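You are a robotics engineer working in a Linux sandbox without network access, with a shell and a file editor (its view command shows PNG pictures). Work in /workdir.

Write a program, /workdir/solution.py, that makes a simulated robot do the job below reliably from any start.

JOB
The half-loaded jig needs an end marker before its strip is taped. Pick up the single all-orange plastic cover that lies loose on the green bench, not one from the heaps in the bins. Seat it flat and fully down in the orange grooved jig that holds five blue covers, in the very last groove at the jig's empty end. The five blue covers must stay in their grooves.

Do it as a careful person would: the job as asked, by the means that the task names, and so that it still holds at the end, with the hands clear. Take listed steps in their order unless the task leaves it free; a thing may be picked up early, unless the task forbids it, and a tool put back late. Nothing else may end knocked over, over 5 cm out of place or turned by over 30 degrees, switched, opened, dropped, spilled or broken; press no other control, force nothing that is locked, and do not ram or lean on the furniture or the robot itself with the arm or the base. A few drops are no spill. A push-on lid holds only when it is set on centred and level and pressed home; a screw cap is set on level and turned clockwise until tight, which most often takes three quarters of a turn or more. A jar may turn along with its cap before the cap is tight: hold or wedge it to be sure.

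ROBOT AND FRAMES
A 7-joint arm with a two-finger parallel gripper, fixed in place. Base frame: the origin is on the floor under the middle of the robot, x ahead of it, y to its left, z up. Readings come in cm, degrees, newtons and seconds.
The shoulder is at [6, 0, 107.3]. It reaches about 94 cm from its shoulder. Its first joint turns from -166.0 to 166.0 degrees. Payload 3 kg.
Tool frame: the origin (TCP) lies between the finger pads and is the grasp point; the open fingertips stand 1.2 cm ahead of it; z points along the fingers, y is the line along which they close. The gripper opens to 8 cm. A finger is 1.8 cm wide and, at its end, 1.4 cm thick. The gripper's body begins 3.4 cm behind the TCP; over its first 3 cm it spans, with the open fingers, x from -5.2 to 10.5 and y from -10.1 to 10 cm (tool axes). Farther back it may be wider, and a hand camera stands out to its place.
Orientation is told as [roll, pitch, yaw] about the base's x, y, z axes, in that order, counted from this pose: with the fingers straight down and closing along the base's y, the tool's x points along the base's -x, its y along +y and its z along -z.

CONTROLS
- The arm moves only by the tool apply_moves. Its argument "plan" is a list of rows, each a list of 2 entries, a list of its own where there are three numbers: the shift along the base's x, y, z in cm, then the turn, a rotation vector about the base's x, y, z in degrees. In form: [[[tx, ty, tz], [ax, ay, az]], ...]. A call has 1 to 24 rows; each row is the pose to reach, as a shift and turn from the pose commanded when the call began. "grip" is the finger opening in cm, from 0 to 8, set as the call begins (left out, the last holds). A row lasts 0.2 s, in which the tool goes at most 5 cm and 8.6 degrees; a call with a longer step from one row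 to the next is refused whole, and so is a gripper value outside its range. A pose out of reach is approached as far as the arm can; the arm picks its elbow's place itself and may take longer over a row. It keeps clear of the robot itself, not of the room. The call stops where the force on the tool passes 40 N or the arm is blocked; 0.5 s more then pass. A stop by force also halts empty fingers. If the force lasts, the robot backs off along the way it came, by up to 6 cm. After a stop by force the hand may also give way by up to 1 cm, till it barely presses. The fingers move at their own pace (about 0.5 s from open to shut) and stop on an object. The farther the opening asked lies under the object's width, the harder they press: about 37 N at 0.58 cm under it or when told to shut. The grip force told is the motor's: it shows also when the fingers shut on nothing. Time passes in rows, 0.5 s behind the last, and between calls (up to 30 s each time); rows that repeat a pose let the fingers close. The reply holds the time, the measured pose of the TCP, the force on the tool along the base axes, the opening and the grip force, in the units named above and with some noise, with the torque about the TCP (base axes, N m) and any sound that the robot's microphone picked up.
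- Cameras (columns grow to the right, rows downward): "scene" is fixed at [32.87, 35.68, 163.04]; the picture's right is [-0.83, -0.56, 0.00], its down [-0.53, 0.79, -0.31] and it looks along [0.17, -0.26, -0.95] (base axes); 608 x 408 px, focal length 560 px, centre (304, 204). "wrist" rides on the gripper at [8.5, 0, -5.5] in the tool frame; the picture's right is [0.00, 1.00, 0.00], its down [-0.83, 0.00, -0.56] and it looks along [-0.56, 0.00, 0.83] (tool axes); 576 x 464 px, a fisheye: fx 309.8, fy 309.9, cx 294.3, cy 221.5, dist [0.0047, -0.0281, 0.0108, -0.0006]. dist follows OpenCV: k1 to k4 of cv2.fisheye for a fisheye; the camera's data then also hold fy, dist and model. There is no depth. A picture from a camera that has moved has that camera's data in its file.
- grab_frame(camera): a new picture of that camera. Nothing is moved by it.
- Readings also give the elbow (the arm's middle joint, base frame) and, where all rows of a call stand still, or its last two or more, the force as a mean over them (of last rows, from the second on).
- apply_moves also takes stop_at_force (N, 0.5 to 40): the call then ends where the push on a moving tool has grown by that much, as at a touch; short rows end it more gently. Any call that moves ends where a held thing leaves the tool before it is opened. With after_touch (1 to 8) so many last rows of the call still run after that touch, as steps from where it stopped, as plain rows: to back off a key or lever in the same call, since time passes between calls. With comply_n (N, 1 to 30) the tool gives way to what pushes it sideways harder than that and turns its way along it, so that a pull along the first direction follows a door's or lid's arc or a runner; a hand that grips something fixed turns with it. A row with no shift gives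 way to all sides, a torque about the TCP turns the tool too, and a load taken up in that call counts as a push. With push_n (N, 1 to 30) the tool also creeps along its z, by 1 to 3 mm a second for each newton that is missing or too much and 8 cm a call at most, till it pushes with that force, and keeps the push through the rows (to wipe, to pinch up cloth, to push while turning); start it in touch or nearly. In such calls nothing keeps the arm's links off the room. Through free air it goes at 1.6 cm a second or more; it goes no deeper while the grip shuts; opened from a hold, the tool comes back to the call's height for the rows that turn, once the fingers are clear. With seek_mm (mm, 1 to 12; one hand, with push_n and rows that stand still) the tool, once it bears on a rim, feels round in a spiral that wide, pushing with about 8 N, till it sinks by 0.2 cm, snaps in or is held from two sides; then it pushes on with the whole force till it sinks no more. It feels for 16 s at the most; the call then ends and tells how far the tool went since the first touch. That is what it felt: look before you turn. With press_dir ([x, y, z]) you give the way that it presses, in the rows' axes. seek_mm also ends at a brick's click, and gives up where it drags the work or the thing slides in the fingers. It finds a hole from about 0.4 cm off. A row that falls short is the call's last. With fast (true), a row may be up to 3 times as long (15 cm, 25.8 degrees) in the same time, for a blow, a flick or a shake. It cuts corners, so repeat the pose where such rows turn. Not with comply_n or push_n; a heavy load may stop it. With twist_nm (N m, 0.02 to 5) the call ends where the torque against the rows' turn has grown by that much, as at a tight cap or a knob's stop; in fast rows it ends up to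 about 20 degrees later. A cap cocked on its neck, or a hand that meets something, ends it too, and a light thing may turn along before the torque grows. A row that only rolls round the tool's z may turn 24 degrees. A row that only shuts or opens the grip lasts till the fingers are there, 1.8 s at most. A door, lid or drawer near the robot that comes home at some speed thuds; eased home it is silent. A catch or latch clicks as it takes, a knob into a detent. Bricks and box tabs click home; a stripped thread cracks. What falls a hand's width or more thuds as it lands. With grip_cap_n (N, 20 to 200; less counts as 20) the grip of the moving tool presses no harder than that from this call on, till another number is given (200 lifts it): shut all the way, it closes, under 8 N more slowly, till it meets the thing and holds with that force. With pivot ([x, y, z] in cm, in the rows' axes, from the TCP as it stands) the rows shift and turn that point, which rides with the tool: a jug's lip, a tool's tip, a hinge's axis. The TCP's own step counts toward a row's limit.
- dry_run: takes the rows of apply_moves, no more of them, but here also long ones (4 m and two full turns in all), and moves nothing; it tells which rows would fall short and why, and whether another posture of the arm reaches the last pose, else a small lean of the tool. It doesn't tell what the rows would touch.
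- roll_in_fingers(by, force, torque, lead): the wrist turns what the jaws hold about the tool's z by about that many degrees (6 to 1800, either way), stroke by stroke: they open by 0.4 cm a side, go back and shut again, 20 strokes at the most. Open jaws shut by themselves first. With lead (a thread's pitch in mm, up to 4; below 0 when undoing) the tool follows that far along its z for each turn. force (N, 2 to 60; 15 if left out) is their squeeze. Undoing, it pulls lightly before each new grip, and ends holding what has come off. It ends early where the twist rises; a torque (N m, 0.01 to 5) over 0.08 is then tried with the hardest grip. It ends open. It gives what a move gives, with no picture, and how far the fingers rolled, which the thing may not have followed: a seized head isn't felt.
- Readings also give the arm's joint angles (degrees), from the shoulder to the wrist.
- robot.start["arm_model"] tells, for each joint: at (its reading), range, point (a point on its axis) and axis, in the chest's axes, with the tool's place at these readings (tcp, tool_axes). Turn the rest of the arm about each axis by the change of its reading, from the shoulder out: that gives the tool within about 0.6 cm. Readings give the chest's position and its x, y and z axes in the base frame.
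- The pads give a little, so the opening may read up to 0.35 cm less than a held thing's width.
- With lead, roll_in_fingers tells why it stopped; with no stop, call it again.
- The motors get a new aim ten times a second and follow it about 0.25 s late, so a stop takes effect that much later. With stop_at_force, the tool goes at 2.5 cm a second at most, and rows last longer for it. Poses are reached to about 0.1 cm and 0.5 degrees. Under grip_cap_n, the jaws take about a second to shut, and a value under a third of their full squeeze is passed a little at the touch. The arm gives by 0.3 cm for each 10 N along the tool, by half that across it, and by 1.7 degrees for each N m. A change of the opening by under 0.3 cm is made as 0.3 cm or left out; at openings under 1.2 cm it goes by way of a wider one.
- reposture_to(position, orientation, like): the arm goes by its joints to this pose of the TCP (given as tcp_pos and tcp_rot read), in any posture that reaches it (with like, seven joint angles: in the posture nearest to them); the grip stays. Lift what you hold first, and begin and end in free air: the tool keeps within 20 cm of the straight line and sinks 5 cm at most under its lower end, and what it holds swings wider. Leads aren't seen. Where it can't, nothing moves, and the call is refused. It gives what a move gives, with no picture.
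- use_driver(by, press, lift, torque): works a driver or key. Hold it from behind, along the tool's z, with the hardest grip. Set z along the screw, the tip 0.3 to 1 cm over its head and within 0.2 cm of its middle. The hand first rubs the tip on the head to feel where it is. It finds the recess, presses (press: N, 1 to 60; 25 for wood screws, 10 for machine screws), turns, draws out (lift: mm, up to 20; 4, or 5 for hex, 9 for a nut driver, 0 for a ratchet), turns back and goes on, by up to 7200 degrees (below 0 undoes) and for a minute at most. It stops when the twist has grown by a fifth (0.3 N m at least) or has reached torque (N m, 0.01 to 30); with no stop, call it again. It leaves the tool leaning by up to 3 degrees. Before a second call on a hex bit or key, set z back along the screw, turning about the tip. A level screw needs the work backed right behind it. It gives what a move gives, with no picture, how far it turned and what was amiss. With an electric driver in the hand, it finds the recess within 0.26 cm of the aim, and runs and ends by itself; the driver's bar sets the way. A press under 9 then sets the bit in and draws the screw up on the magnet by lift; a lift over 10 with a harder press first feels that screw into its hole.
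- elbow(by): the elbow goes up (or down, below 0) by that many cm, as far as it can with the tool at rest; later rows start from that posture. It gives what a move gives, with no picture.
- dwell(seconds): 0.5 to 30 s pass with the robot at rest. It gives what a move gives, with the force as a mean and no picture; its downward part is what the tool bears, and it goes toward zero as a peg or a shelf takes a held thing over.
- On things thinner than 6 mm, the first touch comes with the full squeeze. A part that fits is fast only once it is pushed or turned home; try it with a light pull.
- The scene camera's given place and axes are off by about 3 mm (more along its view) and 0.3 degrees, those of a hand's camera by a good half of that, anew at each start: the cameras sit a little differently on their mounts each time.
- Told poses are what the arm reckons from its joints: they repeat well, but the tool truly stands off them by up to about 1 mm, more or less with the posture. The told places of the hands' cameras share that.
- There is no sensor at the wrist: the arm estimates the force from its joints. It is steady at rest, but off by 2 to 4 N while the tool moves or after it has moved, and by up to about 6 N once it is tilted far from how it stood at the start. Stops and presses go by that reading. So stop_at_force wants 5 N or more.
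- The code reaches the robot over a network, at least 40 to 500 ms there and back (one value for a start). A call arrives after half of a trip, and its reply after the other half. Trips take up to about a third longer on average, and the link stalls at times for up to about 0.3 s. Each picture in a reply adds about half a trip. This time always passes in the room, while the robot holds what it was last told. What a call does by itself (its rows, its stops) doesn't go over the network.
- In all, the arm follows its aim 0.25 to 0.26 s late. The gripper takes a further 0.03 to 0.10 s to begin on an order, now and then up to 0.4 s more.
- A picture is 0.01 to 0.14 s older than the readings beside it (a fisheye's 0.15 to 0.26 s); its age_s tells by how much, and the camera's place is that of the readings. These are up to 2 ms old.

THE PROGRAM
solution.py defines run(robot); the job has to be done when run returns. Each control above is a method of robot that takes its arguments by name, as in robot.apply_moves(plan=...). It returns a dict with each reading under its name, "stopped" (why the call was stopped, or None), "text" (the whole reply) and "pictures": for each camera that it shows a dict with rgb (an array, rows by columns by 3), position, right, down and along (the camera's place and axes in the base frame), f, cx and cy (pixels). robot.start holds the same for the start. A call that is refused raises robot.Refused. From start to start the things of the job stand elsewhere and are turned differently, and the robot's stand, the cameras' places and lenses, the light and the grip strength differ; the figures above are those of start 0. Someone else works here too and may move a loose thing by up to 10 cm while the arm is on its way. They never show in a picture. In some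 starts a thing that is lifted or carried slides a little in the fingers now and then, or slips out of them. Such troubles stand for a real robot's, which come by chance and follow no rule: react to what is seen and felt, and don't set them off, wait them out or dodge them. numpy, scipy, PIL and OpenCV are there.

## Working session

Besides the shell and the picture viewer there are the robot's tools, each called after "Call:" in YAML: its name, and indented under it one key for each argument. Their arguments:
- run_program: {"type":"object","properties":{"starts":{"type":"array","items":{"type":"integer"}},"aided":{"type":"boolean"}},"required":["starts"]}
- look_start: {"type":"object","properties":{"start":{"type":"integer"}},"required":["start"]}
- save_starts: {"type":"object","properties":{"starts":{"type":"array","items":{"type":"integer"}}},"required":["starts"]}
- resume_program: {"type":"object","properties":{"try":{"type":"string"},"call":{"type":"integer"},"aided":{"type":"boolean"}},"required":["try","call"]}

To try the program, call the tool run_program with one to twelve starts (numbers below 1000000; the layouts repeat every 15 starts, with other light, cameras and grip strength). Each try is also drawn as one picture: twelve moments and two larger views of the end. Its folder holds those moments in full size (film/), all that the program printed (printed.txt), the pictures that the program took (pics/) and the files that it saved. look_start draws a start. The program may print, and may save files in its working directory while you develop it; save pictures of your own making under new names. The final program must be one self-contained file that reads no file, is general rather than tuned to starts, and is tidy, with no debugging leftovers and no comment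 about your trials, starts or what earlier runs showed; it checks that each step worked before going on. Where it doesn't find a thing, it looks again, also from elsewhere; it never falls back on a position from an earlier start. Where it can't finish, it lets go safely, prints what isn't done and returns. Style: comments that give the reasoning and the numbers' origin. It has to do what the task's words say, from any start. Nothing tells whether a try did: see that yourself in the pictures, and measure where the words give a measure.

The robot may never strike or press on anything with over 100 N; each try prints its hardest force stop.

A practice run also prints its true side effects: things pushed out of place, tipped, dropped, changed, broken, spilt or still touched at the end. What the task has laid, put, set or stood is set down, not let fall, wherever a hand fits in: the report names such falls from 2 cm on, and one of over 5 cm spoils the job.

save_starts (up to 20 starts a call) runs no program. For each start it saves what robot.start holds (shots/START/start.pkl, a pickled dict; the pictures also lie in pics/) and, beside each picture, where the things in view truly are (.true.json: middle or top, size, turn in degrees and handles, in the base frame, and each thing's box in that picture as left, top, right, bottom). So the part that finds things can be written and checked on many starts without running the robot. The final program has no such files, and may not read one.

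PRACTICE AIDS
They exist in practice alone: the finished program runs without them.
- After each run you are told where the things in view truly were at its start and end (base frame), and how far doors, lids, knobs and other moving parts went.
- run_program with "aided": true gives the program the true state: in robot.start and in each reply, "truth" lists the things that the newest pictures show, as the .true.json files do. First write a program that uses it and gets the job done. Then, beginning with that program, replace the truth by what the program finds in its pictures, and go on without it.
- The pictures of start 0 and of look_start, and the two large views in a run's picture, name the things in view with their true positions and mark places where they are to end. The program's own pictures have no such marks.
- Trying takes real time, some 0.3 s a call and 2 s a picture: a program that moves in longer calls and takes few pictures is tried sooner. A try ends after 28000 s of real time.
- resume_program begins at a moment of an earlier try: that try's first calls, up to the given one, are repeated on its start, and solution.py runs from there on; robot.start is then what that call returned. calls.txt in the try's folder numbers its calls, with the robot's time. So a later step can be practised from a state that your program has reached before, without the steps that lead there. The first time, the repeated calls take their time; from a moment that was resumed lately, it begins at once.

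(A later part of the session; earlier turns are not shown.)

View /workdir/runs/042_start35/film.png

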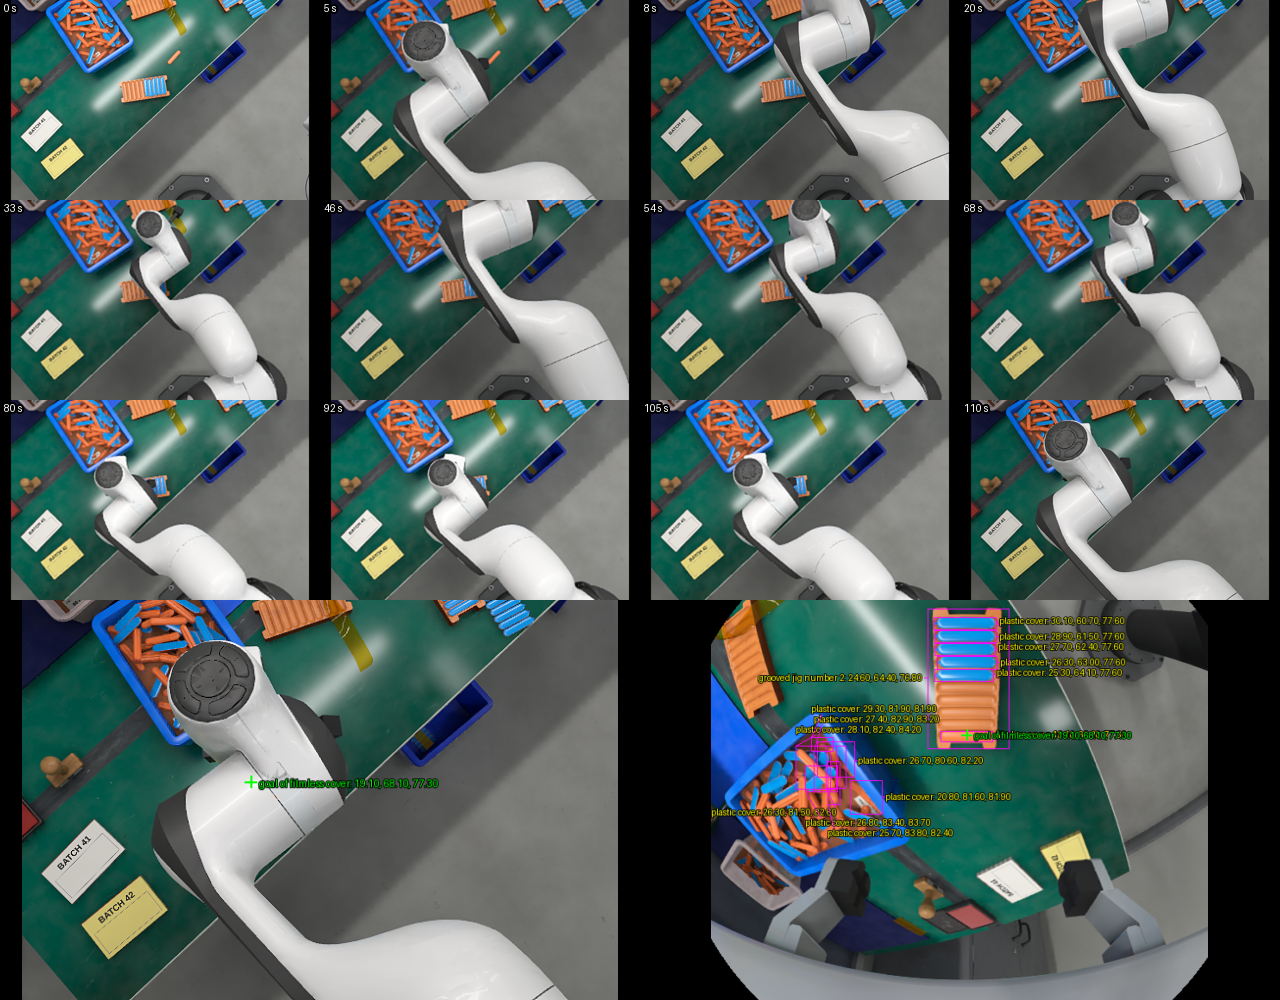

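```bash
cd /workdir; wc -l src/*; cat src/10_head.py; cat src/20_vision.py
```

```text
   56 src/10_head.py
  442 src/20_vision.py
  147 src/25_room.py
  120 src/30_hand.py
  491 src/40_job.py
 1256 total
"""Seat the loose orange cover in the last groove of the half-loaded jig.

The jig and the cover are found by colour and size in top views made from the camera
pictures. The cover is taken by its two ends, since a pinch across its boat-shaped
width rolls it over, and is carried low. Over the jig, cover and groove are measured in
one and the same wrist picture, so that the camera's mounting error cancels. Heights
that matter are felt by a light touch. Whatever goes amiss, the cover is sought anew
and the next step is chosen from how it lies.

Units: cm, degrees, newtons. A yaw is a turn about the base's z.
"""
from dataclasses import dataclass, replace
from functools import cached_property

import cv2
import numpy as np
from scipy.ndimage import gaussian_filter1d
from scipy.optimize import least_squares
from scipy.spatial.transform import Rotation

# The parts and the workplace, as measured.
BENCH_Z = 76.0          # nominal; refined from the jig's apparent size and by touch
COVER_L, COVER_W, COVER_H = 6.2, 1.3, 0.5
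COVER_RIM = 0.38        # flat on top and boat-shaped below: widest this far above its keel
JIG_L, JIG_W, JIG_H = 16.8, 7.2, 1.6
GROOVE_DEPTH, PITCH = 0.3, 1.48
GROOVES = (np.arange(10) - 4.5) * PITCH   # along the jig, from the blue end to the empty one
BLUE_COUNT = 5
BIN_H = 7.5

# The hand, from its data sheet.
TIP = 1.2               # the fingertips stand this far ahead of the TCP
FINGER_W, FINGER_T = 1.8, 1.4
SHOULDER = np.array([6.0, 0.0])
REACH = 79.0            # of the 94 cm, what is left at bench height with the fingers down

# Heights of the fingertips over the bench. The cover is carried at the least that will
# do, since from a few cm a dropped one bounces off and turns over.
SKIM_H = 1.0            # over bare bench
OVER_JIG_H = 2.3        # 0.5 cm over the covers in a jig
OVER_BIN_H = 4.3        # the hand's body passes 0.7 cm over a bin's rim
HOVER_H = 11.0          # the fingers too are well over the bins
SURVEY_H = 25.0         # the wrist camera takes in jig, cover and bin together

# Openings of the fingers.
ENDS_OPEN = 7.6         # 0.7 cm to spare at each end of the cover
GROOVE_OPEN = 7.0       # the fingertips still stand on the jig's 7.2 cm top
HOLD = 5.4              # far enough under its length for the full squeeze; too wide to catch it as it slips
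PINCH_OPEN = 4.0        # across it, with 1.3 cm to spare for a cover that is hard to see

# The leans at which the camera, and the body's other side, come down to the bench.
GRIP_LEAN, FREE_LEAN = -34.0, 60.0

ATTEMPTS = 24


# ---------------------------------------------------------------- geometry

def heading(yaw):
    return np.array([np.cos(np.radians(yaw)), np.sin(np.radians(yaw))])


def bearing(points):
    """The direction in which points lie from the shoulder."""
    return np.degrees(np.arctan2(points[..., 1] - SHOULDER[1], points[..., 0] - SHOULDER[0]))


def wrap(angle, period=360.0):
    return (angle + period / 2) % period - period / 2


def lattice(x0, x1, y0, y1, step):
    """Points that fill a rectangle, its border included."""
    xs = np.linspace(x0, x1, max(2, round((x1 - x0) / step) + 1))
    ys = np.linspace(y0, y1, max(2, round((y1 - y0) / step) + 1))
    return np.stack(np.meshgrid(xs, ys), -1).reshape(-1, 2)


@dataclass
class Pose:
    """A thing's middle, the height of its outline, and where its long axis points.

    The jig's axis points to its empty end. A slope above 0 lifts the end that the
    axis points to.
    """
    x: float
    y: float
    z: float
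    yaw: float
    slope: float = 0.0

    @property
    def xy(self):
        return np.array([self.x, self.y])

    def world(self, local):
        """Base-frame points for points (along, across) in the thing's own plane."""
        local = np.asarray(local, float)
        along, across = local[..., :1], local[..., 1:]
        rise = np.radians(self.slope)
        xy = self.xy + along * np.cos(rise) * heading(self.yaw) + across * heading(self.yaw + 90)
        return np.concatenate([xy, self.z + along * np.sin(rise)], -1)

    def local(self, points):
        offset = np.asarray(points, float)[..., :2] - self.xy
        return np.stack([offset @ heading(self.yaw), offset @ heading(self.yaw + 90)], -1)


def box_distance(pose, length, width, points):
    """Distance of points from a rectangle, below 0 inside it."""
    out = np.abs(pose.local(points)) - [length / 2, width / 2]
    return np.linalg.norm(np.maximum(out, 0), axis=-1) + np.minimum(out.max(-1), 0)


def jig_outline():
    """Points and outward normals on the long sides and the four ears of the jig's top.

    The notches between the ears are left out: a cover beside one would pass for its edge.
    """
    rows = []
    for side in (-1, 1):
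        rows += [(x, side * JIG_W / 2, 0, side) for x in np.linspace(-7.8, 7.8, 40)]
        for ear in (-1, 1):
            rows += [(side * JIG_L / 2, ear * y, side, 0) for y in np.linspace(2.35, 3.15, 9)]
    return np.array(rows, float)


def cover_outline():
    """Points and outward normals on the cover's rim: two straights, two half circles."""
    radius, straight = COVER_W / 2, (COVER_L - COVER_W) / 2
    rows = []
    for side in (-1, 1):
        rows += [(x, side * radius, 0, side) for x in np.linspace(-straight, straight, 25)]
        for angle in np.linspace(-70, 70, 15):
            nx, ny = heading(angle)
            rows.append((side * (straight + radius * nx), radius * ny, side * nx, ny))
    return np.array(rows, float)


JIG_OUTLINE, COVER_OUTLINE = jig_outline(), cover_outline()
COVER_CORE = lattice(-2.4, 2.4, -0.3, 0.3, 0.2)[None]


# ---------------------------------------------------------------- pictures

def white_balance(picture):
    """Channel gains that make the picture's dull parts (floor, arm, fingers) grey."""
    rgb = cv2.blur(np.asarray(picture["rgb"], np.float32)[..., :3], (5, 5)).reshape(-1, 3)
    high, low = rgb.max(1), rgb.min(1)
    dull = rgb[(high - low < 0.35 * high) & (high > 50) & (high < 235)]
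    if len(dull) < 2000:
        return np.ones(3, np.float32)
    return np.median(dull.mean(1, keepdims=True) / dull, axis=0)


class View:
    """One picture: its camera model and its colour classes."""

    def __init__(self, picture, gains):
        self.cam = picture
        self.position = np.array(picture["position"], float)
        self.axes = np.array([picture["right"], picture["down"], picture["along"]], float)
        self.rgb = np.asarray(picture["rgb"], np.float32)[..., :3] * gains
        self.r, self.g, self.b = cv2.split(cv2.GaussianBlur(self.rgb, (0, 0), 0.7))

    def project(self, points):
        x, y, z = np.moveaxis((np.asarray(points, float) - self.position) @ self.axes.T, -1, 0)
        radius = np.hypot(x, y) + 1e-9
        if self.cam.get("model") == "fisheye":
            angle = np.arctan2(radius, z)
            bend = sum(k * angle ** (2 * i + 2) for i, k in enumerate(self.cam["dist"]))
            scale = np.where(angle < 1.4, angle * (1 + bend), 9.0) / radius
        else:
            scale = 1 / np.maximum(z, 1e-3)
        return np.stack([self.cam["cx"] + self.cam["f"] * scale * x,
                         self.cam["cy"] + self.cam.get("fy", self.cam["f"]) * scale * y], -1)

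    def sample(self, image, points):
        """An image's values at a 2-D array of base-frame points; 0 outside the picture."""
        pixels = self.project(points).astype(np.float32)
        return cv2.remap(image.astype(np.float32), pixels[..., 0], pixels[..., 1], cv2.INTER_LINEAR)

    # The classes are ratios between channels, so that exposure matters little. Orange is
    # kept wide, since it turns pale yellow where it is overexposed.
    @cached_property
    def orange(self):
        r, g, b = self.r, self.g, self.b
        return (r - b > 0.13 * r + 10) & (r - g > 0.15 * (r - b)) & (g - b > -0.1 * r)

    @cached_property
    def blue(self):
        return (self.b - self.r > 0.2 * self.b + 10) & (self.b - self.g > 0.08 * (self.b - self.r))

    @cached_property
    def bin_blue(self):
        """The bins' blue has less green in it than the covers' film."""
        return self.blue & (self.g - self.r < 0.55 * (self.b - self.r))

    @cached_property
    def lit_blue(self):
        """Bright enough for a bin's rim; its walls, which seem wider from above, are darker."""
        return self.b > 0.8 * np.percentile(self.b[self.bin_blue], 70) if self.bin_blue.any() else self.blue

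    @cached_property
    def green(self):
        return (self.g - self.r > 0.15 * self.g + 3) & (self.g > self.b)

    @cached_property
    def linear(self):
        """The colours in linear light (display gamma 2.2), where white sheen just adds."""
        return (self.rgb / 255) ** 2.2

    @cached_property
    def warmth(self):
        """High on lit orange; low on the jig's shaded walls, the bench and its glare."""
        r, _, b = cv2.split(self.linear)
        return r - b

    @cached_property
    def hue(self):
        """0 for red, 1 for yellow."""
        r, g, b = cv2.split(cv2.GaussianBlur(self.linear, (0, 0), 1.0))
        return (g - b) / np.maximum(r - b, 1e-4)


class TopView:
    """A square, level patch of the world as a View shows it."""

    def __init__(self, view, centre, z, half, cell):
        self.view, self.cell, self.z = view, cell, z
        self.corner = np.asarray(centre, float)[:2] - half
        ticks = np.arange(0, 2 * half + cell / 2, cell)
        self.xy = self.corner + np.stack(np.meshgrid(ticks, ticks), -1)
        points = np.dstack([self.xy, np.full(self.xy.shape[:2], z)])
        self.pixels = view.project(points).astype(np.float32)

    def warp(self, image):
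        return cv2.remap(image.astype(np.float32), self.pixels, None, cv2.INTER_LINEAR)

    def mask(self, image):
        return self.warp(image) > 0.5

    def at(self, image, points):
        """Values of a top-view image at base-frame points."""
        index = np.rint((points[..., :2] - self.corner) / self.cell).astype(int)
        index = np.clip(index, 0, len(image) - 1)
        return image[index[..., 1], index[..., 0]]

    def silhouette(self, jig):
        """What the jig, top and walls, takes up of this view."""
        eye = self.view.position
        rays = [eye[:2] + (self.xy - eye[:2]) * (z - eye[2]) / (self.z - eye[2])
                for z in np.linspace(jig.z - JIG_H, jig.z, 3)]
        return box_distance(jig, JIG_L, JIG_W, rays).min(0) < 0.1

    def disc(self, radius):
        size = 2 * round(radius / self.cell) + 1
        return cv2.getStructuringElement(cv2.MORPH_ELLIPSE, (size, size))

    def grown(self, mask, radius):
        return cv2.dilate(mask.astype(np.uint8), self.disc(radius)) > 0

    def closed(self, mask, radius):
        return cv2.morphologyEx(mask.astype(np.uint8), cv2.MORPH_CLOSE, self.disc(radius)) > 0

    def opened(self, mask, radius):
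        return cv2.morphologyEx(mask.astype(np.uint8), cv2.MORPH_OPEN, self.disc(radius)) > 0

    def distances(self, mask):
        """How far each cell is from the nearest one of the mask."""
        return cv2.distanceTransform((~mask).astype(np.uint8), cv2.DIST_L2, 5) * self.cell

    def blobs(self, mask, least, most):
        """The connected parts of a mask with an area (cm2) between these limits."""
        count, labels, stats, _ = cv2.connectedComponentsWithStats(mask.astype(np.uint8))
        areas = stats[:, cv2.CC_STAT_AREA] * self.cell ** 2
        return [labels == i for i in range(1, count) if least <= areas[i] <= most]


def find_edges(view, image, outline, pose, reach):
    """Where `image` falls off along each normal of an outline, within `reach` of it.

    Gives the indices of the outline points that have such an edge, and its offsets.
    """
    spacing = 0.02
    steps = np.arange(-reach - 0.2, reach + 0.21, spacing)
    rays = pose.world(outline[:, None, :2] + steps[:, None] * outline[:, None, 2:])
    pixels = view.project(rays)
    in_picture = ((pixels > 1) & (pixels < np.array(image.shape[::-1]) - 2)).all((1, 2))
    level = cv2.GaussianBlur(view.sample(image, rays), (0, 0), 2.0, sigmaY=1e-3)
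    fall = -np.gradient(level, axis=1)
    margin = round(0.2 / spacing)
    peak = fall[:, margin:-margin].argmax(1) + margin
    rows = np.arange(len(outline))
    inner, outer = level[rows, peak - margin], level[rows, peak + margin]
    # Contrast is judged ray by ray, as the hand's shadow takes up to 9/10 of the light.
    clear = (inner > 0.03 * np.percentile(inner, 80) + 1e-4) & (outer < 0.6 * inner)
    use = np.flatnonzero(in_picture & clear & (peak > margin) & (peak < len(steps) - margin - 1))
    return use, steps[peak[use]]


def fit_outline(view, image, outline, guess, freedom, reaches):
    """Lay an outline on the edges of `image`. Gives the pose and which points met an edge.

    `freedom` is the prior spread of x, y, z, yaw and slope; `reaches` are the search
    distances of the rounds. A sixth unknown is how many pixels blur has moved all edges out.
    """
    first = np.array([guess.x, guess.y, guess.z, guess.yaw, guess.slope])
    pose, change = guess, np.zeros(6)
    met = np.zeros(len(outline), bool)
    for reach in reaches:
        use, offsets = find_edges(view, image, outline, pose, reach)
        met[:] = False
        if len(use) < 12:
            break
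        points, normals = outline[use, :2], outline[use, 2:]
        edges = view.project(pose.world(points + offsets[:, None] * normals))
        here = view.project(pose.world(points))
        tangent = view.project(pose.world(points + normals[:, ::-1] * [0.01, -0.01])) - here
        outward = tangent[:, ::-1] * [1, -1] / np.linalg.norm(tangent, axis=1, keepdims=True)
        outward *= np.sign(((view.project(pose.world(points + 0.01 * normals)) - here) * outward).sum(1))[:, None]

        def misses(change):
            model = view.project(Pose(*(first + change[:5] * freedom)).world(points))
            return ((model - edges) * outward).sum(1) + 0.3 * change[5]

        def residuals(change):
            miss = misses(change)   # Cauchy-damped from a pixel on, so that strays count little
            return np.concatenate([np.sign(miss) * np.sqrt(np.log1p(miss ** 2)), change])

        change = least_squares(residuals, change, max_nfev=30).x
        pose = Pose(*(first + change[:5] * freedom))
        met[use] = np.abs(misses(change)) < 1.5
    return pose, met


def find_jig(view, centre, bench, half=45.0):
    """The jig with blue covers in one half and bare grooves in the other, or None."""
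    top = TopView(view, centre, bench + JIG_H, half, 0.2)
    orange, blue = top.mask(view.orange), top.mask(view.blue)
    blue = top.closed(blue, 0.5)   # bridges the ribs and the glints on the film
    solid = top.closed(orange | blue, 0.3)
    blue_part, bare_part = lattice(-7.0, -0.5, -2.5, 2.5, 0.7), lattice(0.6, 7.2, -3.0, 3.0, 0.7)
    around = JIG_OUTLINE[::3, :2] + 1.6 * JIG_OUTLINE[::3, 2:]
    best, best_score = None, 0.72
    for blob in top.blobs(blue, 22, 60):   # five covers side by side fill 7.2 x 6.2 cm
        for yaw in np.arange(0, 360, 3.0):
            middle = top.xy[blob].mean(0) - GROOVES[2] * heading(yaw)
            pose = Pose(*middle, top.z, yaw)
            score = (top.at(blue, pose.world(blue_part)).mean()
                     * top.at(orange, pose.world(bare_part)).mean()
                     * (1 - 0.7 * top.at(solid, pose.world(around)).mean()))
            if score > best_score:
                best, best_score = pose, score
    return best and refine_jig(view, best, (1.0, 0.6, 0.3))


def refine_jig(view, guess, reaches, height_freedom=0.2):
    """The jig fitted to the edges of its top face, or None if it is not at the guess."""
    jig, met = fit_outline(view, view.warmth, JIG_OUTLINE, guess,
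                           (1, 1, height_freedom, 5, 1e-3), reaches)
    nx, ny = JIG_OUTLINE[met, 2:].T
    # Both long sides and the empty end must be seen, for they fix the last groove.
    if min((ny > 0).sum(), (ny < 0).sum()) < 8 or (nx > 0).sum() < 6:
        return None
    return jig


def groove(jig, index=-1):
    """The pose of a cover that lies fully down in that groove."""
    x, y, z = jig.world([GROOVES[index], 0.0])
    return Pose(x, y, z - GROOVE_DEPTH + COVER_RIM, jig.yaw - 90)


def find_cover_on_bench(view, centre, bench, jig=None, half=45.0):
    """A lone orange bar of the cover's size with bench around it, or None.

    The covers in the bins fail this: they have no green around them.
    """
    top = TopView(view, centre, bench + COVER_RIM, half, 0.15)
    orange, blue, green = top.mask(view.orange), top.mask(view.blue), top.mask(view.green)
    red_level, green_level, hue = top.warp(view.r), top.warp(view.g), top.warp(view.hue)
    pictured = np.pad(top.mask(np.ones_like(view.r))[1:-1, 1:-1], 1)
    # Against the jig or the amber tape (hue 0.8, the cover's 0.3) it shows once they are cut away.
    hidden = top.silhouette(jig) if jig else np.zeros_like(orange)
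    orange, blue = orange & ~hidden, blue & ~hidden
    masks = top.closed(orange, 0.15), top.opened(orange & (hue < 0.55), 0.3)
    best, best_misfit = None, 1.0
    for blob in (blob for mask in masks for blob in top.blobs(mask, 4.0, 13.0)):   # it covers 7.7 cm2
        points = top.xy[blob]
        middle = points.mean(0)
        edge = top.grown(blob, 0.5) & ~blob
        ring = top.grown(blob, 2.5) & ~blob & ~edge
        # Parts of jigs make orange bars too: where cut off, beside blue covers, or as
        # side walls, which are darker than the bench. Glare may whiten much of the
        # bench, hence only a fifth of it need be green.
        if (not pictured[edge].all() or blue[edge].mean() > 0.15 or green[ring].mean() < 0.2
                or np.median(red_level[blob]) < np.median(green_level[ring & green])):
            continue
        if np.median(hue[blob]) > 0.6 and green[edge].mean() < 0.15:
            continue   # a patch of a yellow ticket pad
        spread, axes = np.linalg.eigh(np.cov(points.T))
        width, length = np.sqrt(spread * 12) * [1.02, 1.04]   # a bar's sides, for rounded ends
        # Blur and the cover's own side add about 0.2 cm to its width. The jig may hide 0.4,
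        # and out in the open a bar 0.7 narrower is the cover standing on its edge.
        slack = 0.4 if hidden[edge].mean() > 0.15 else 0.7 if green[ring].mean() > 0.8 else 0.0
        misfit = np.linalg.norm([(length - COVER_L) / 1.1, (width - COVER_W - 0.2 + slack / 2) / (0.6 + slack / 2),
                                 (orange | blue)[ring].mean() / 0.6, np.linalg.norm(middle - centre[:2]) / 80])
        if misfit < best_misfit:
            best, best_misfit = Pose(*middle, top.z, np.degrees(np.arctan2(axes[1, 1], axes[0, 1]))), misfit
    return best


def coverness(view, jig):
    """1 where a picture has the cover's colour, 0 on the jig's top and off orange.

    The cover's plastic is redder: its hue is about 0.72 of the jig's in the same light.
    """
    bare = jig.world(lattice(0.6, 7.2, -3.3, 3.3, 0.3))[None]
    seen = view.sample(view.orange, bare) > 0.99
    if seen.sum() < 30:
        return np.zeros_like(view.r)
    jig_hue = np.percentile(view.sample(view.hue, bare)[seen], 60)
    return view.orange * np.clip((0.93 - view.hue / jig_hue) / 0.2, 0, 1)


def find_cover_by_jig(view, jig):
    """The cover on the jig, leaning on it or lying close beside it, or None.

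    The camera must be low and over the jig: the hand's shade then keeps the two oranges
    from bleaching, and the jig's side walls, as red as the cover, are hidden.
    """
    top = TopView(view, jig.xy, jig.z + COVER_RIM / 2, 14.0, 0.1)
    image = top.warp(coverness(view, jig)) * (box_distance(jig, JIG_L, JIG_W, top.xy) < 5.5)
    patch = lattice(-4, 4, -4, 4, top.cell).reshape(81, 81, 2)
    best, best_score = None, 0.4   # thin red seams, as round the blue covers, reach about 0.2
    for yaw in np.arange(0, 180, 3.0):
        outside = box_distance(Pose(0, 0, 0, yaw), COVER_L - COVER_W, 0, patch) - COVER_W / 2
        bar, fringe = outside < 0, (outside > 0.15) & (outside < 0.65)
        score = cv2.filter2D(image, -1, bar / bar.sum() - fringe / fringe.sum())
        if score.max() > best_score:
            best, best_score = Pose(*top.xy.reshape(-1, 2)[score.argmax()], top.z, yaw), score.max()
    if best is None:
        return None
    # Only a cover that lies flat on the jig is seen at its full length at this height.
    filled = min(top.at(image, best.world(side * lattice(2.3, 2.9, -0.3, 0.3, 0.1))).mean() for side in (-1, 1))
    if filled > 0.4 and box_distance(jig, JIG_L, JIG_W, best.xy) < 0:
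        return best
    # Else each end that is not well over the jig is down on the bench, further along its ray.
    ends, eye = best.world([[-2.5, 0], [2.5, 0]]), view.position
    down = box_distance(jig, JIG_L, JIG_W, ends) > -0.8
    ends[down] = eye + (ends[down] - eye) * (jig.z - JIG_H + COVER_RIM - eye[2]) / (top.z - eye[2])
    dx, dy, dz = ends[1] - ends[0]
    return Pose(*ends.mean(0), np.degrees(np.arctan2(dy, dx)), np.degrees(np.arctan2(dz, np.hypot(dx, dy))))


def fit_rim(view, image, guess, freedom):
    """The cover fitted to an image that is 1 on it and 0 around, or None if it is not at the guess."""
    image = cv2.GaussianBlur(image.astype(np.float32), (0, 0), 0.8)
    # Seen aslant, its thickness makes it about 0.25 cm wider than its rim.
    outline = COVER_OUTLINE + COVER_OUTLINE[:, 3:] * [0, 0.125, 0, 0]
    cover, met = fit_outline(view, image, outline, guess, freedom, (1.0, 0.5, 0.3, 0.25))
    return cover if met.mean() > 0.55 and view.sample(image, cover.world(COVER_CORE)).mean() > 0.5 else None


def refine_cover(view, guess):
    """The cover on the bench fitted to its rim, or None if it is not at the guess."""
    on_orange = view.sample(view.orange, guess.world(COVER_CORE)) > 0.99
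    if on_orange.sum() < 10:
        return None
    # In the hand's shade the amber tape passes for orange, but is yellower than the cover.
    own_hue = np.percentile(view.sample(view.hue, guess.world(COVER_CORE))[on_orange], 75)
    return fit_rim(view, view.orange & (view.hue < own_hue + 0.2), guess, (1, 1, 0.05, 8, 1e-3))


def shows_keel(view, cover):
    """Whether a close picture shows the creases that run along the cover's underside."""
    along, across = np.arange(-2.2, 2.2, 0.03), np.arange(-0.9, 0.91, 0.03)
    points = cover.world(np.stack(np.meshgrid(along, across), -1))
    # Red is saturated on orange, so green and blue carry the shading.
    profile = np.log(view.sample(view.rgb[..., 1:], points) + 5).mean((1, 2))
    # The second derivative passes creases and drops the face's even shading. It comes to
    # 0.0030 at most on the face and to 0.0039 or more on the underside.
    creases = gaussian_filter1d(profile, 2.0, order=2)[np.abs(across) < 0.26]
    return np.sqrt(np.mean(creases ** 2)) > 0.0035


def blue_covers_in_place(view, jig):
    """How many of the first grooves show a blue cover from end to end."""
    strip = lattice(-2.6, 2.6, -0.35, 0.35, 0.1)
    count = 0
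    for index in range(BLUE_COUNT):
        points = groove(jig, index).world(strip)[None]
        # Glints whiten parts of the film, so the test is for no orange and some blue.
        count += view.sample(view.orange, points).mean() < 0.15 and view.sample(view.blue, points).mean() > 0.3
    return count
```

```bash
cd /workdir; cat src/25_room.py; cat src/30_hand.py
```

```text
# ---------------------------------------------------------------- room for the hand

# The hand from below as a cross of discs, (along, across) its yaw: the body lies across
# (10.1 cm each way), the camera (10.5) and the box opposite (5.2) along.
BODY_RADIUS = 2.2
BODY = np.vstack([lattice(0, 0, -8.0, 8.0, 2.0), lattice(-8.6, 3.3, 0, 0, 2.0)])
FINGER_RADIUS = np.hypot(FINGER_W, FINGER_T) / 2
LOAD = lattice(0, 0, -3.8, 3.8, 1.3)   # the fingertips and the cover between them
# What comes within 2 cm of the bench as the hand leans one way (camera) and the other (body).
LEAN_SWEEP = np.vstack([lattice(-13.5, -9, -3, 3, 1.5), lattice(2, 8, -11, 11, 1.5)])


def placed(shape, poses):
    """Base-frame points of a shape (along, across) at each of an array of poses (x, y, yaw)."""
    along, across = (np.moveaxis(heading(poses[..., 2:] + turn), 0, -1) for turn in (0, 90))
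    return poses[..., None, :2] + shape[:, :1] * along + shape[:, 1:] * across


class Site:
    """What stands in the hand's way: the bins for its body, the jig for its fingers."""

    def __init__(self, jig):
        self.jig = jig
        self.centre = jig.xy
        self.rims = self.bare = False

    def update(self, scene, wrist, fingertips):
        """Take in two pictures of one moment, the wrist's from well above the bins.

        Blue is mapped at the height of a bin's rim. What is really lower falls elsewhere
        in each picture, and so is wiped out by the other one.
        """
        bench = self.jig.z - JIG_H
        far, near = (TopView(view, self.centre, bench + BIN_H, 45.0, 0.3) for view in (scene, wrist))
        rows, columns = np.indices(wrist.r.shape)
        # The wrist camera sees freely above the fingers and within 55 degrees of its axis.
        field = ((rows < wrist.project(fingertips)[1] - 10)
                 & (np.hypot(columns - wrist.cam["cx"], rows - wrist.cam["cy"]) < 0.95 * wrist.cam["f"]))
        seen = far.mask(scene.bin_blue) | near.mask(wrist.bin_blue & wrist.lit_blue)
        empty = far.mask(scene.green) | near.mask(field) & ~near.grown(near.mask(wrist.blue), 0.3)
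        empty |= box_distance(self.jig, JIG_L + 5, JIG_W + 5, near.xy) < 0   # its blue covers
        self.rims = (self.rims | seen) & ~empty
        solid = np.any(near.blobs(near.closed(self.rims, 0.6), 6.0, np.inf) + [np.zeros_like(seen)], axis=0)
        self.grid = near
        self.from_rim = near.distances(solid)
        floor = TopView(wrist, self.centre, bench, 45.0, 0.3)
        self.bare |= floor.mask(wrist.green) | TopView(scene, self.centre, bench, 45.0, 0.3).mask(scene.green)
        self.bench_top = floor.closed(self.bare, 5.0)   # bridges the jigs and the lamps' glare

    def rim_distance(self, points):
        return self.grid.at(self.from_rim, points)

    def blue_distance(self, points):
        middle = Pose(*self.jig.world([GROOVES[BLUE_COUNT // 2], 0]), self.jig.yaw)
        return box_distance(middle, BLUE_COUNT * PITCH, COVER_L, points)

    def jig_distance(self, points):
        return box_distance(self.jig, JIG_L, JIG_W, points)

    def on_jig(self, cover):
        return cover.z > self.jig.z - GROOVE_DEPTH

    def finger_room(self, hand, opening, on_jig):
        """Gap between the fingers and the jig, or the blue covers if they work on its top."""
        offset = (opening + FINGER_T) / 2
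        fingers = hand.world([[0, -offset], [0, offset]])
        return (self.blue_distance(fingers) if on_jig else self.jig_distance(fingers)).min() - FINGER_RADIUS

    def room(self, hand, opening, on_jig):
        """The least gap that the lowered hand has in this pose, its reach counted as a wall."""
        # A lean (slope) takes the wrist, 21 cm above the TCP, away from the camera's side.
        reach = REACH - 21 * np.sin(np.radians(hand.slope)) * heading(hand.yaw) @ heading(bearing(hand.xy))
        return min(self.rim_distance(hand.world(BODY)).min() - BODY_RADIUS,
                   self.finger_room(hand, opening, on_jig),
                   reach - np.linalg.norm(hand.xy - SHOULDER))

    def is_open_place(self, cover, on_jig):
        """Whether the cover could lie there well clear of other things."""
        if on_jig:
            along, across = self.jig.local(cover.xy)
            outline = cover.world(COVER_OUTLINE[:, :2])
            return along < GROOVES[-1] and abs(across) < 1.6 and self.blue_distance(outline).min() > 0.5
        return self.grid.at(self.bare, cover.world(lattice(-5.5, 5.5, -2.0, 2.0, 1.0))).mean() > 0.95

    def open_place(self, near, yaw):
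        """The nearest spot on the bench with room for a grip along or across this yaw; or None."""
        for shift in sorted(lattice(-30, 30, -30, 30, 2.0), key=np.linalg.norm):
            poses = [Pose(*(near + shift), 0, yaw + turn) for turn in (0, 90)]
            if all(self.is_open_place(pose, False) and self.room(pose, ENDS_OPEN, False) > 2.0 for pose in poses):
                return near + shift
        return None

    def turning_places(self, near):
        """Poses (x, y, yaw) in which the hand has room to lean both ways, the best first."""
        grid = self.grid
        spots = near + lattice(-40, 40, -40, 40, 1.0)
        # The cover needs bench all round it. The arm follows a deep lean best at middle reach, and sideways.
        spots = spots[(grid.at(grid.distances(~self.bench_top), spots) > 8)
                      & (abs(np.linalg.norm(spots - SHOULDER, axis=1) - 58) < 15)]
        poses = np.vstack([np.column_stack([spots, bearing(spots) + side * turn])
                           for side in (-1, 1) for turn in (75, 90, 105, 120)])
        sweep = placed(LEAN_SWEEP, poses)
        # The wrist, 6 cm in radius, is below a bin's rim up to 20 cm from the TCP.
        clear = ((np.minimum(self.jig_distance(sweep), self.rim_distance(sweep) - 1).min(-1) > 0.5)
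                 & (self.rim_distance(placed(lattice(-10, 20, 0, 0, 2.0), poses)).min(-1) > 8)
                 & grid.at(grid.closed(self.bare, 1.0), placed(lattice(-4, 4, -5, 5, 1.0), poses)).all(-1))
        # What else is not bare may be glare or lie flat, but is best left alone.
        cost = np.linalg.norm(poses[:, :2] - near, axis=1) + 2 * grid.at(self.bench_top & ~self.bare, sweep).sum(-1)
        return poses[clear][cost[clear].argsort()]

    def route(self, start, goal, yaw_range):
        """Rows (x, y, yaw) and their heights for the carry on which a slip would do least harm."""
        grid = self.grid
        # The cover itself no longer lies where the hand stands.
        from_things = grid.distances(~self.bare & (np.linalg.norm(grid.xy - start[:2], axis=-1) > 4))
        off_bench = grid.grown(~self.bench_top, COVER_L / 2)

        def body_gap(poses):
            return self.rim_distance(placed(BODY, poses)).min(-1) - BODY_RADIUS

        def heights(poses):
            load = placed(LOAD, poses)
            free = np.minimum(grid.at(from_things, load), self.jig_distance(load)).min(-1) > FINGER_RADIUS + 0.6
            # The body keeps 1 cm from the bins, or as much as it has had at the start.
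            by_bin = body_gap(poses) < min(1.0, body_gap(start) - 0.1)
            return np.where(by_bin, OVER_BIN_H, np.where(free, SKIM_H, OVER_JIG_H))

        # There is one corner on the way. The hand may turn before it, after it and at the goal.
        ways = np.array([[start, [*corner, yaw], [*goal[:2], arrival], goal]
                         for corner in (start + goal)[:2] / 2 + lattice(-14, 14, -14, 14, 2.0)
                         for yaw in (start[2], *np.clip(goal[2] + np.arange(-60, 61, 30), *yaw_range))
                         for arrival in (yaw, goal[2])])
        legs = np.diff(ways, axis=1)
        counts = np.maximum(np.linalg.norm(legs[..., :2], axis=-1) / 1.5, abs(legs[..., 2]) / 7.5)
        poses = ways[:, :-1, None] + np.linspace(0, 1, 14)[:, None] * legs[:, :, None]
        load = placed(LOAD, poses)
        # At a rim's height the fingers reach 2.5 cm beyond their tips, so that is barred.
        harm = (heights(poses) ** 2 + 6 * np.clip(2.2 - body_gap(poses), 0, 1.2)
                + 200 * np.maximum(2.5 - self.rim_distance(load).min(-1), 0)
                + 30 * np.maximum(0.7 - self.blue_distance(load[..., 1:-1, :]).min(-1), 0)
                + 30 * grid.at(off_bench, poses))
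        best = (counts * (1 + harm.mean(-1))).sum(1).argmin()
        rows = np.vstack([[start]] + [np.linspace(first, first + leg, int(np.ceil(count)) + 1)[1:]
                                      for first, leg, count in zip(ways[best], legs[best], counts[best])])
        # The hand is up a row early and a row too long, and climbs or sinks 1 cm to a row.
        apart = abs(np.arange(len(rows))[:, None] - np.arange(len(rows)))
        return rows, (heights(rows) - np.maximum(apart - 1, 0)).max(1)
# ---------------------------------------------------------------- the arm

class Hand:
    """Moves in absolute poses, light touches, the grip and the cameras."""

    def __init__(self, robot):
        self.robot = robot
        self.state = robot.start
        self.clamped = False   # shut on the cover, whether or not it is still there
        self.roll_range = robot.start["arm_model"]["range"][6]
        self.gains = {name: white_balance(picture) for name, picture in robot.start["pictures"].items()}
        # Rows count from the commanded pose, so that is kept here, with the yaw unwrapped.
        self.position = np.array(self.state["tcp_pos"], float)
        self.angles = np.array(self.state["tcp_rot"], float)

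    @property
    def yaw(self):
        return self.angles[2]

    @property
    def measured(self):
        return np.array(self.state["tcp_pos"], float)

    @property
    def opening(self):
        return self.state["width"]

    @property
    def gripping(self):
        """The motor's force shows also when shut on nothing; the cover is 0.5 cm at its thinnest."""
        return self.state["gripper_force"] > 5 and self.opening > 0.2

    def look(self, camera="wrist"):
        picture = self.robot.grab_frame(camera=camera)["pictures"][camera]
        return View(picture, self.gains[camera])

    def yaw_range(self, xy, spare=12.0):
        """The yaws that the last joint can hold at xy.

        With the fingers down, that joint reads the arm's bearing less the yaw.
        """
        joint = self.state["joint angles"][6] + wrap(bearing(xy) - bearing(self.position))
        return self.yaw + joint - self.roll_range[1] + spare, self.yaw + joint - self.roll_range[0] - spare

    def reachable_yaw(self, xy, yaw, spare=12.0):
        """This yaw give or take full turns, as the last joint can hold it at xy; or None."""
        low, high = self.yaw_range(xy, spare)
        nearest = self.yaw + wrap(yaw - self.yaw)
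        return next((option for option in (nearest, nearest - 360, nearest + 360) if low < option < high), None)

    def move(self, position, yaw=None, pitch=0.0, step=4.0, **options):
        """Go there on a straight line, `step` cm to a row. False if it did not get there."""
        start = np.concatenate([self.position, self.angles])
        goal = np.concatenate([position, [0.0, pitch, self.yaw if yaw is None else yaw]])
        span = goal - start
        # The limits are 5 cm and 8.6 degrees to a row.
        count = int(np.ceil(max(np.linalg.norm(span[:3]) / step, np.linalg.norm(span[3:]) / 7.5, 1)))
        return self.follow(np.linspace(start, goal, count + 1)[1:], **options)

    def follow(self, poses, **options):
        """Pass through poses (x, y, z, roll, pitch, yaw), one to a row. False if it did not get there."""
        way = poses[-1, :3] - self.position
        poses = np.vstack([poses, poses[-1]])   # a row at rest, so that a picture taken next is current
        for chunk in np.array_split(poses, np.ceil(len(poses) / 24)):   # 24 rows to a call
            back = Rotation.from_euler("xyz", self.angles, degrees=True).inv()
            plan = [[(pose[:3] - self.position).tolist(),
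                     (Rotation.from_euler("xyz", pose[3:], degrees=True) * back).as_rotvec(degrees=True).tolist()]
                    for pose in chunk]
            self.state = self.robot.apply_moves(plan=plan, **options)
            # A pose out of reach ends a call without a stop being told.
            if (self.state["stopped"] or np.linalg.norm(self.measured - chunk[-1, :3]) > 0.8
                    or abs(wrap(self.state["tcp_rot"] - chunk[-1, 3:])).max() > 4.0):
                self.adopt_stop(way)
                return False
            self.position, self.angles = chunk[-1, :3], chunk[-1, 3:]
        return True

    def adopt_stop(self, way):
        """After a stop the commanded pose is the measured one, or its foot on the rows' line."""
        if "row's line" in (self.state["stopped"] or "") and way.any():
            self.position = self.position + way * ((self.measured - self.position) @ way) / (way @ way)
        else:
            self.position = self.measured
        turn = np.array(self.state["tcp_rot"], float)
        self.angles = self.angles + wrap(turn - self.angles)

    def restore_posture(self, joints):
        """Keep the pose, in free air, and bring the arm back near these joint angles."""
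        try:
            self.state = self.robot.reposture_to(position=self.position.tolist(),
                                                 orientation=wrap(self.angles).tolist(), like=joints)
        except self.robot.Refused:
            return   # nothing has moved
        self.adopt_stop(np.zeros(3))

    def to_height(self, z, **options):
        return self.move(np.append(self.position[:2], z), pitch=self.angles[1], **options)

    def feel_down(self, lowest):
        """Sink at 3 mm/s to a touch. Gives the TCP's height there, or None if there is none above `lowest`."""
        # 6 N lies just above the 2 to 4 N by which the force reading errs in motion.
        # The arm gives by 0.3 cm before it reads that much, so the aim lies deeper.
        touched = not self.to_height(lowest - 0.4, step=0.06, stop_at_force=6.0)
        return self.measured[2] if touched and self.measured[2] > lowest else None

    def wipe(self, xy):
        """From a touch, bear down with about 3 N and slide there, then lift off."""
        # The arm gives 0.3 cm for 10 N. Faster than 0.7 cm/s the fingertips skid.
        self.to_height(self.position[2] - 0.1)
        self.move(np.append(xy, self.position[2]), pitch=self.angles[1], step=0.13)
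        self.to_height(self.position[2] + 2.0, step=1.0)

    def grip(self, opening):
        """Set the fingers and give them the 0.5 s stroke and up to 0.5 s of delay."""
        self.clamped = opening < COVER_L
        for _ in range(2):   # a stop by force halts the fingers too
            self.state = self.robot.apply_moves(plan=[[[0, 0, 0], [0, 0, 0]]] * 4, grip=opening)
            if not self.state["stopped"]:
                break
            self.adopt_stop(np.zeros(3))
```

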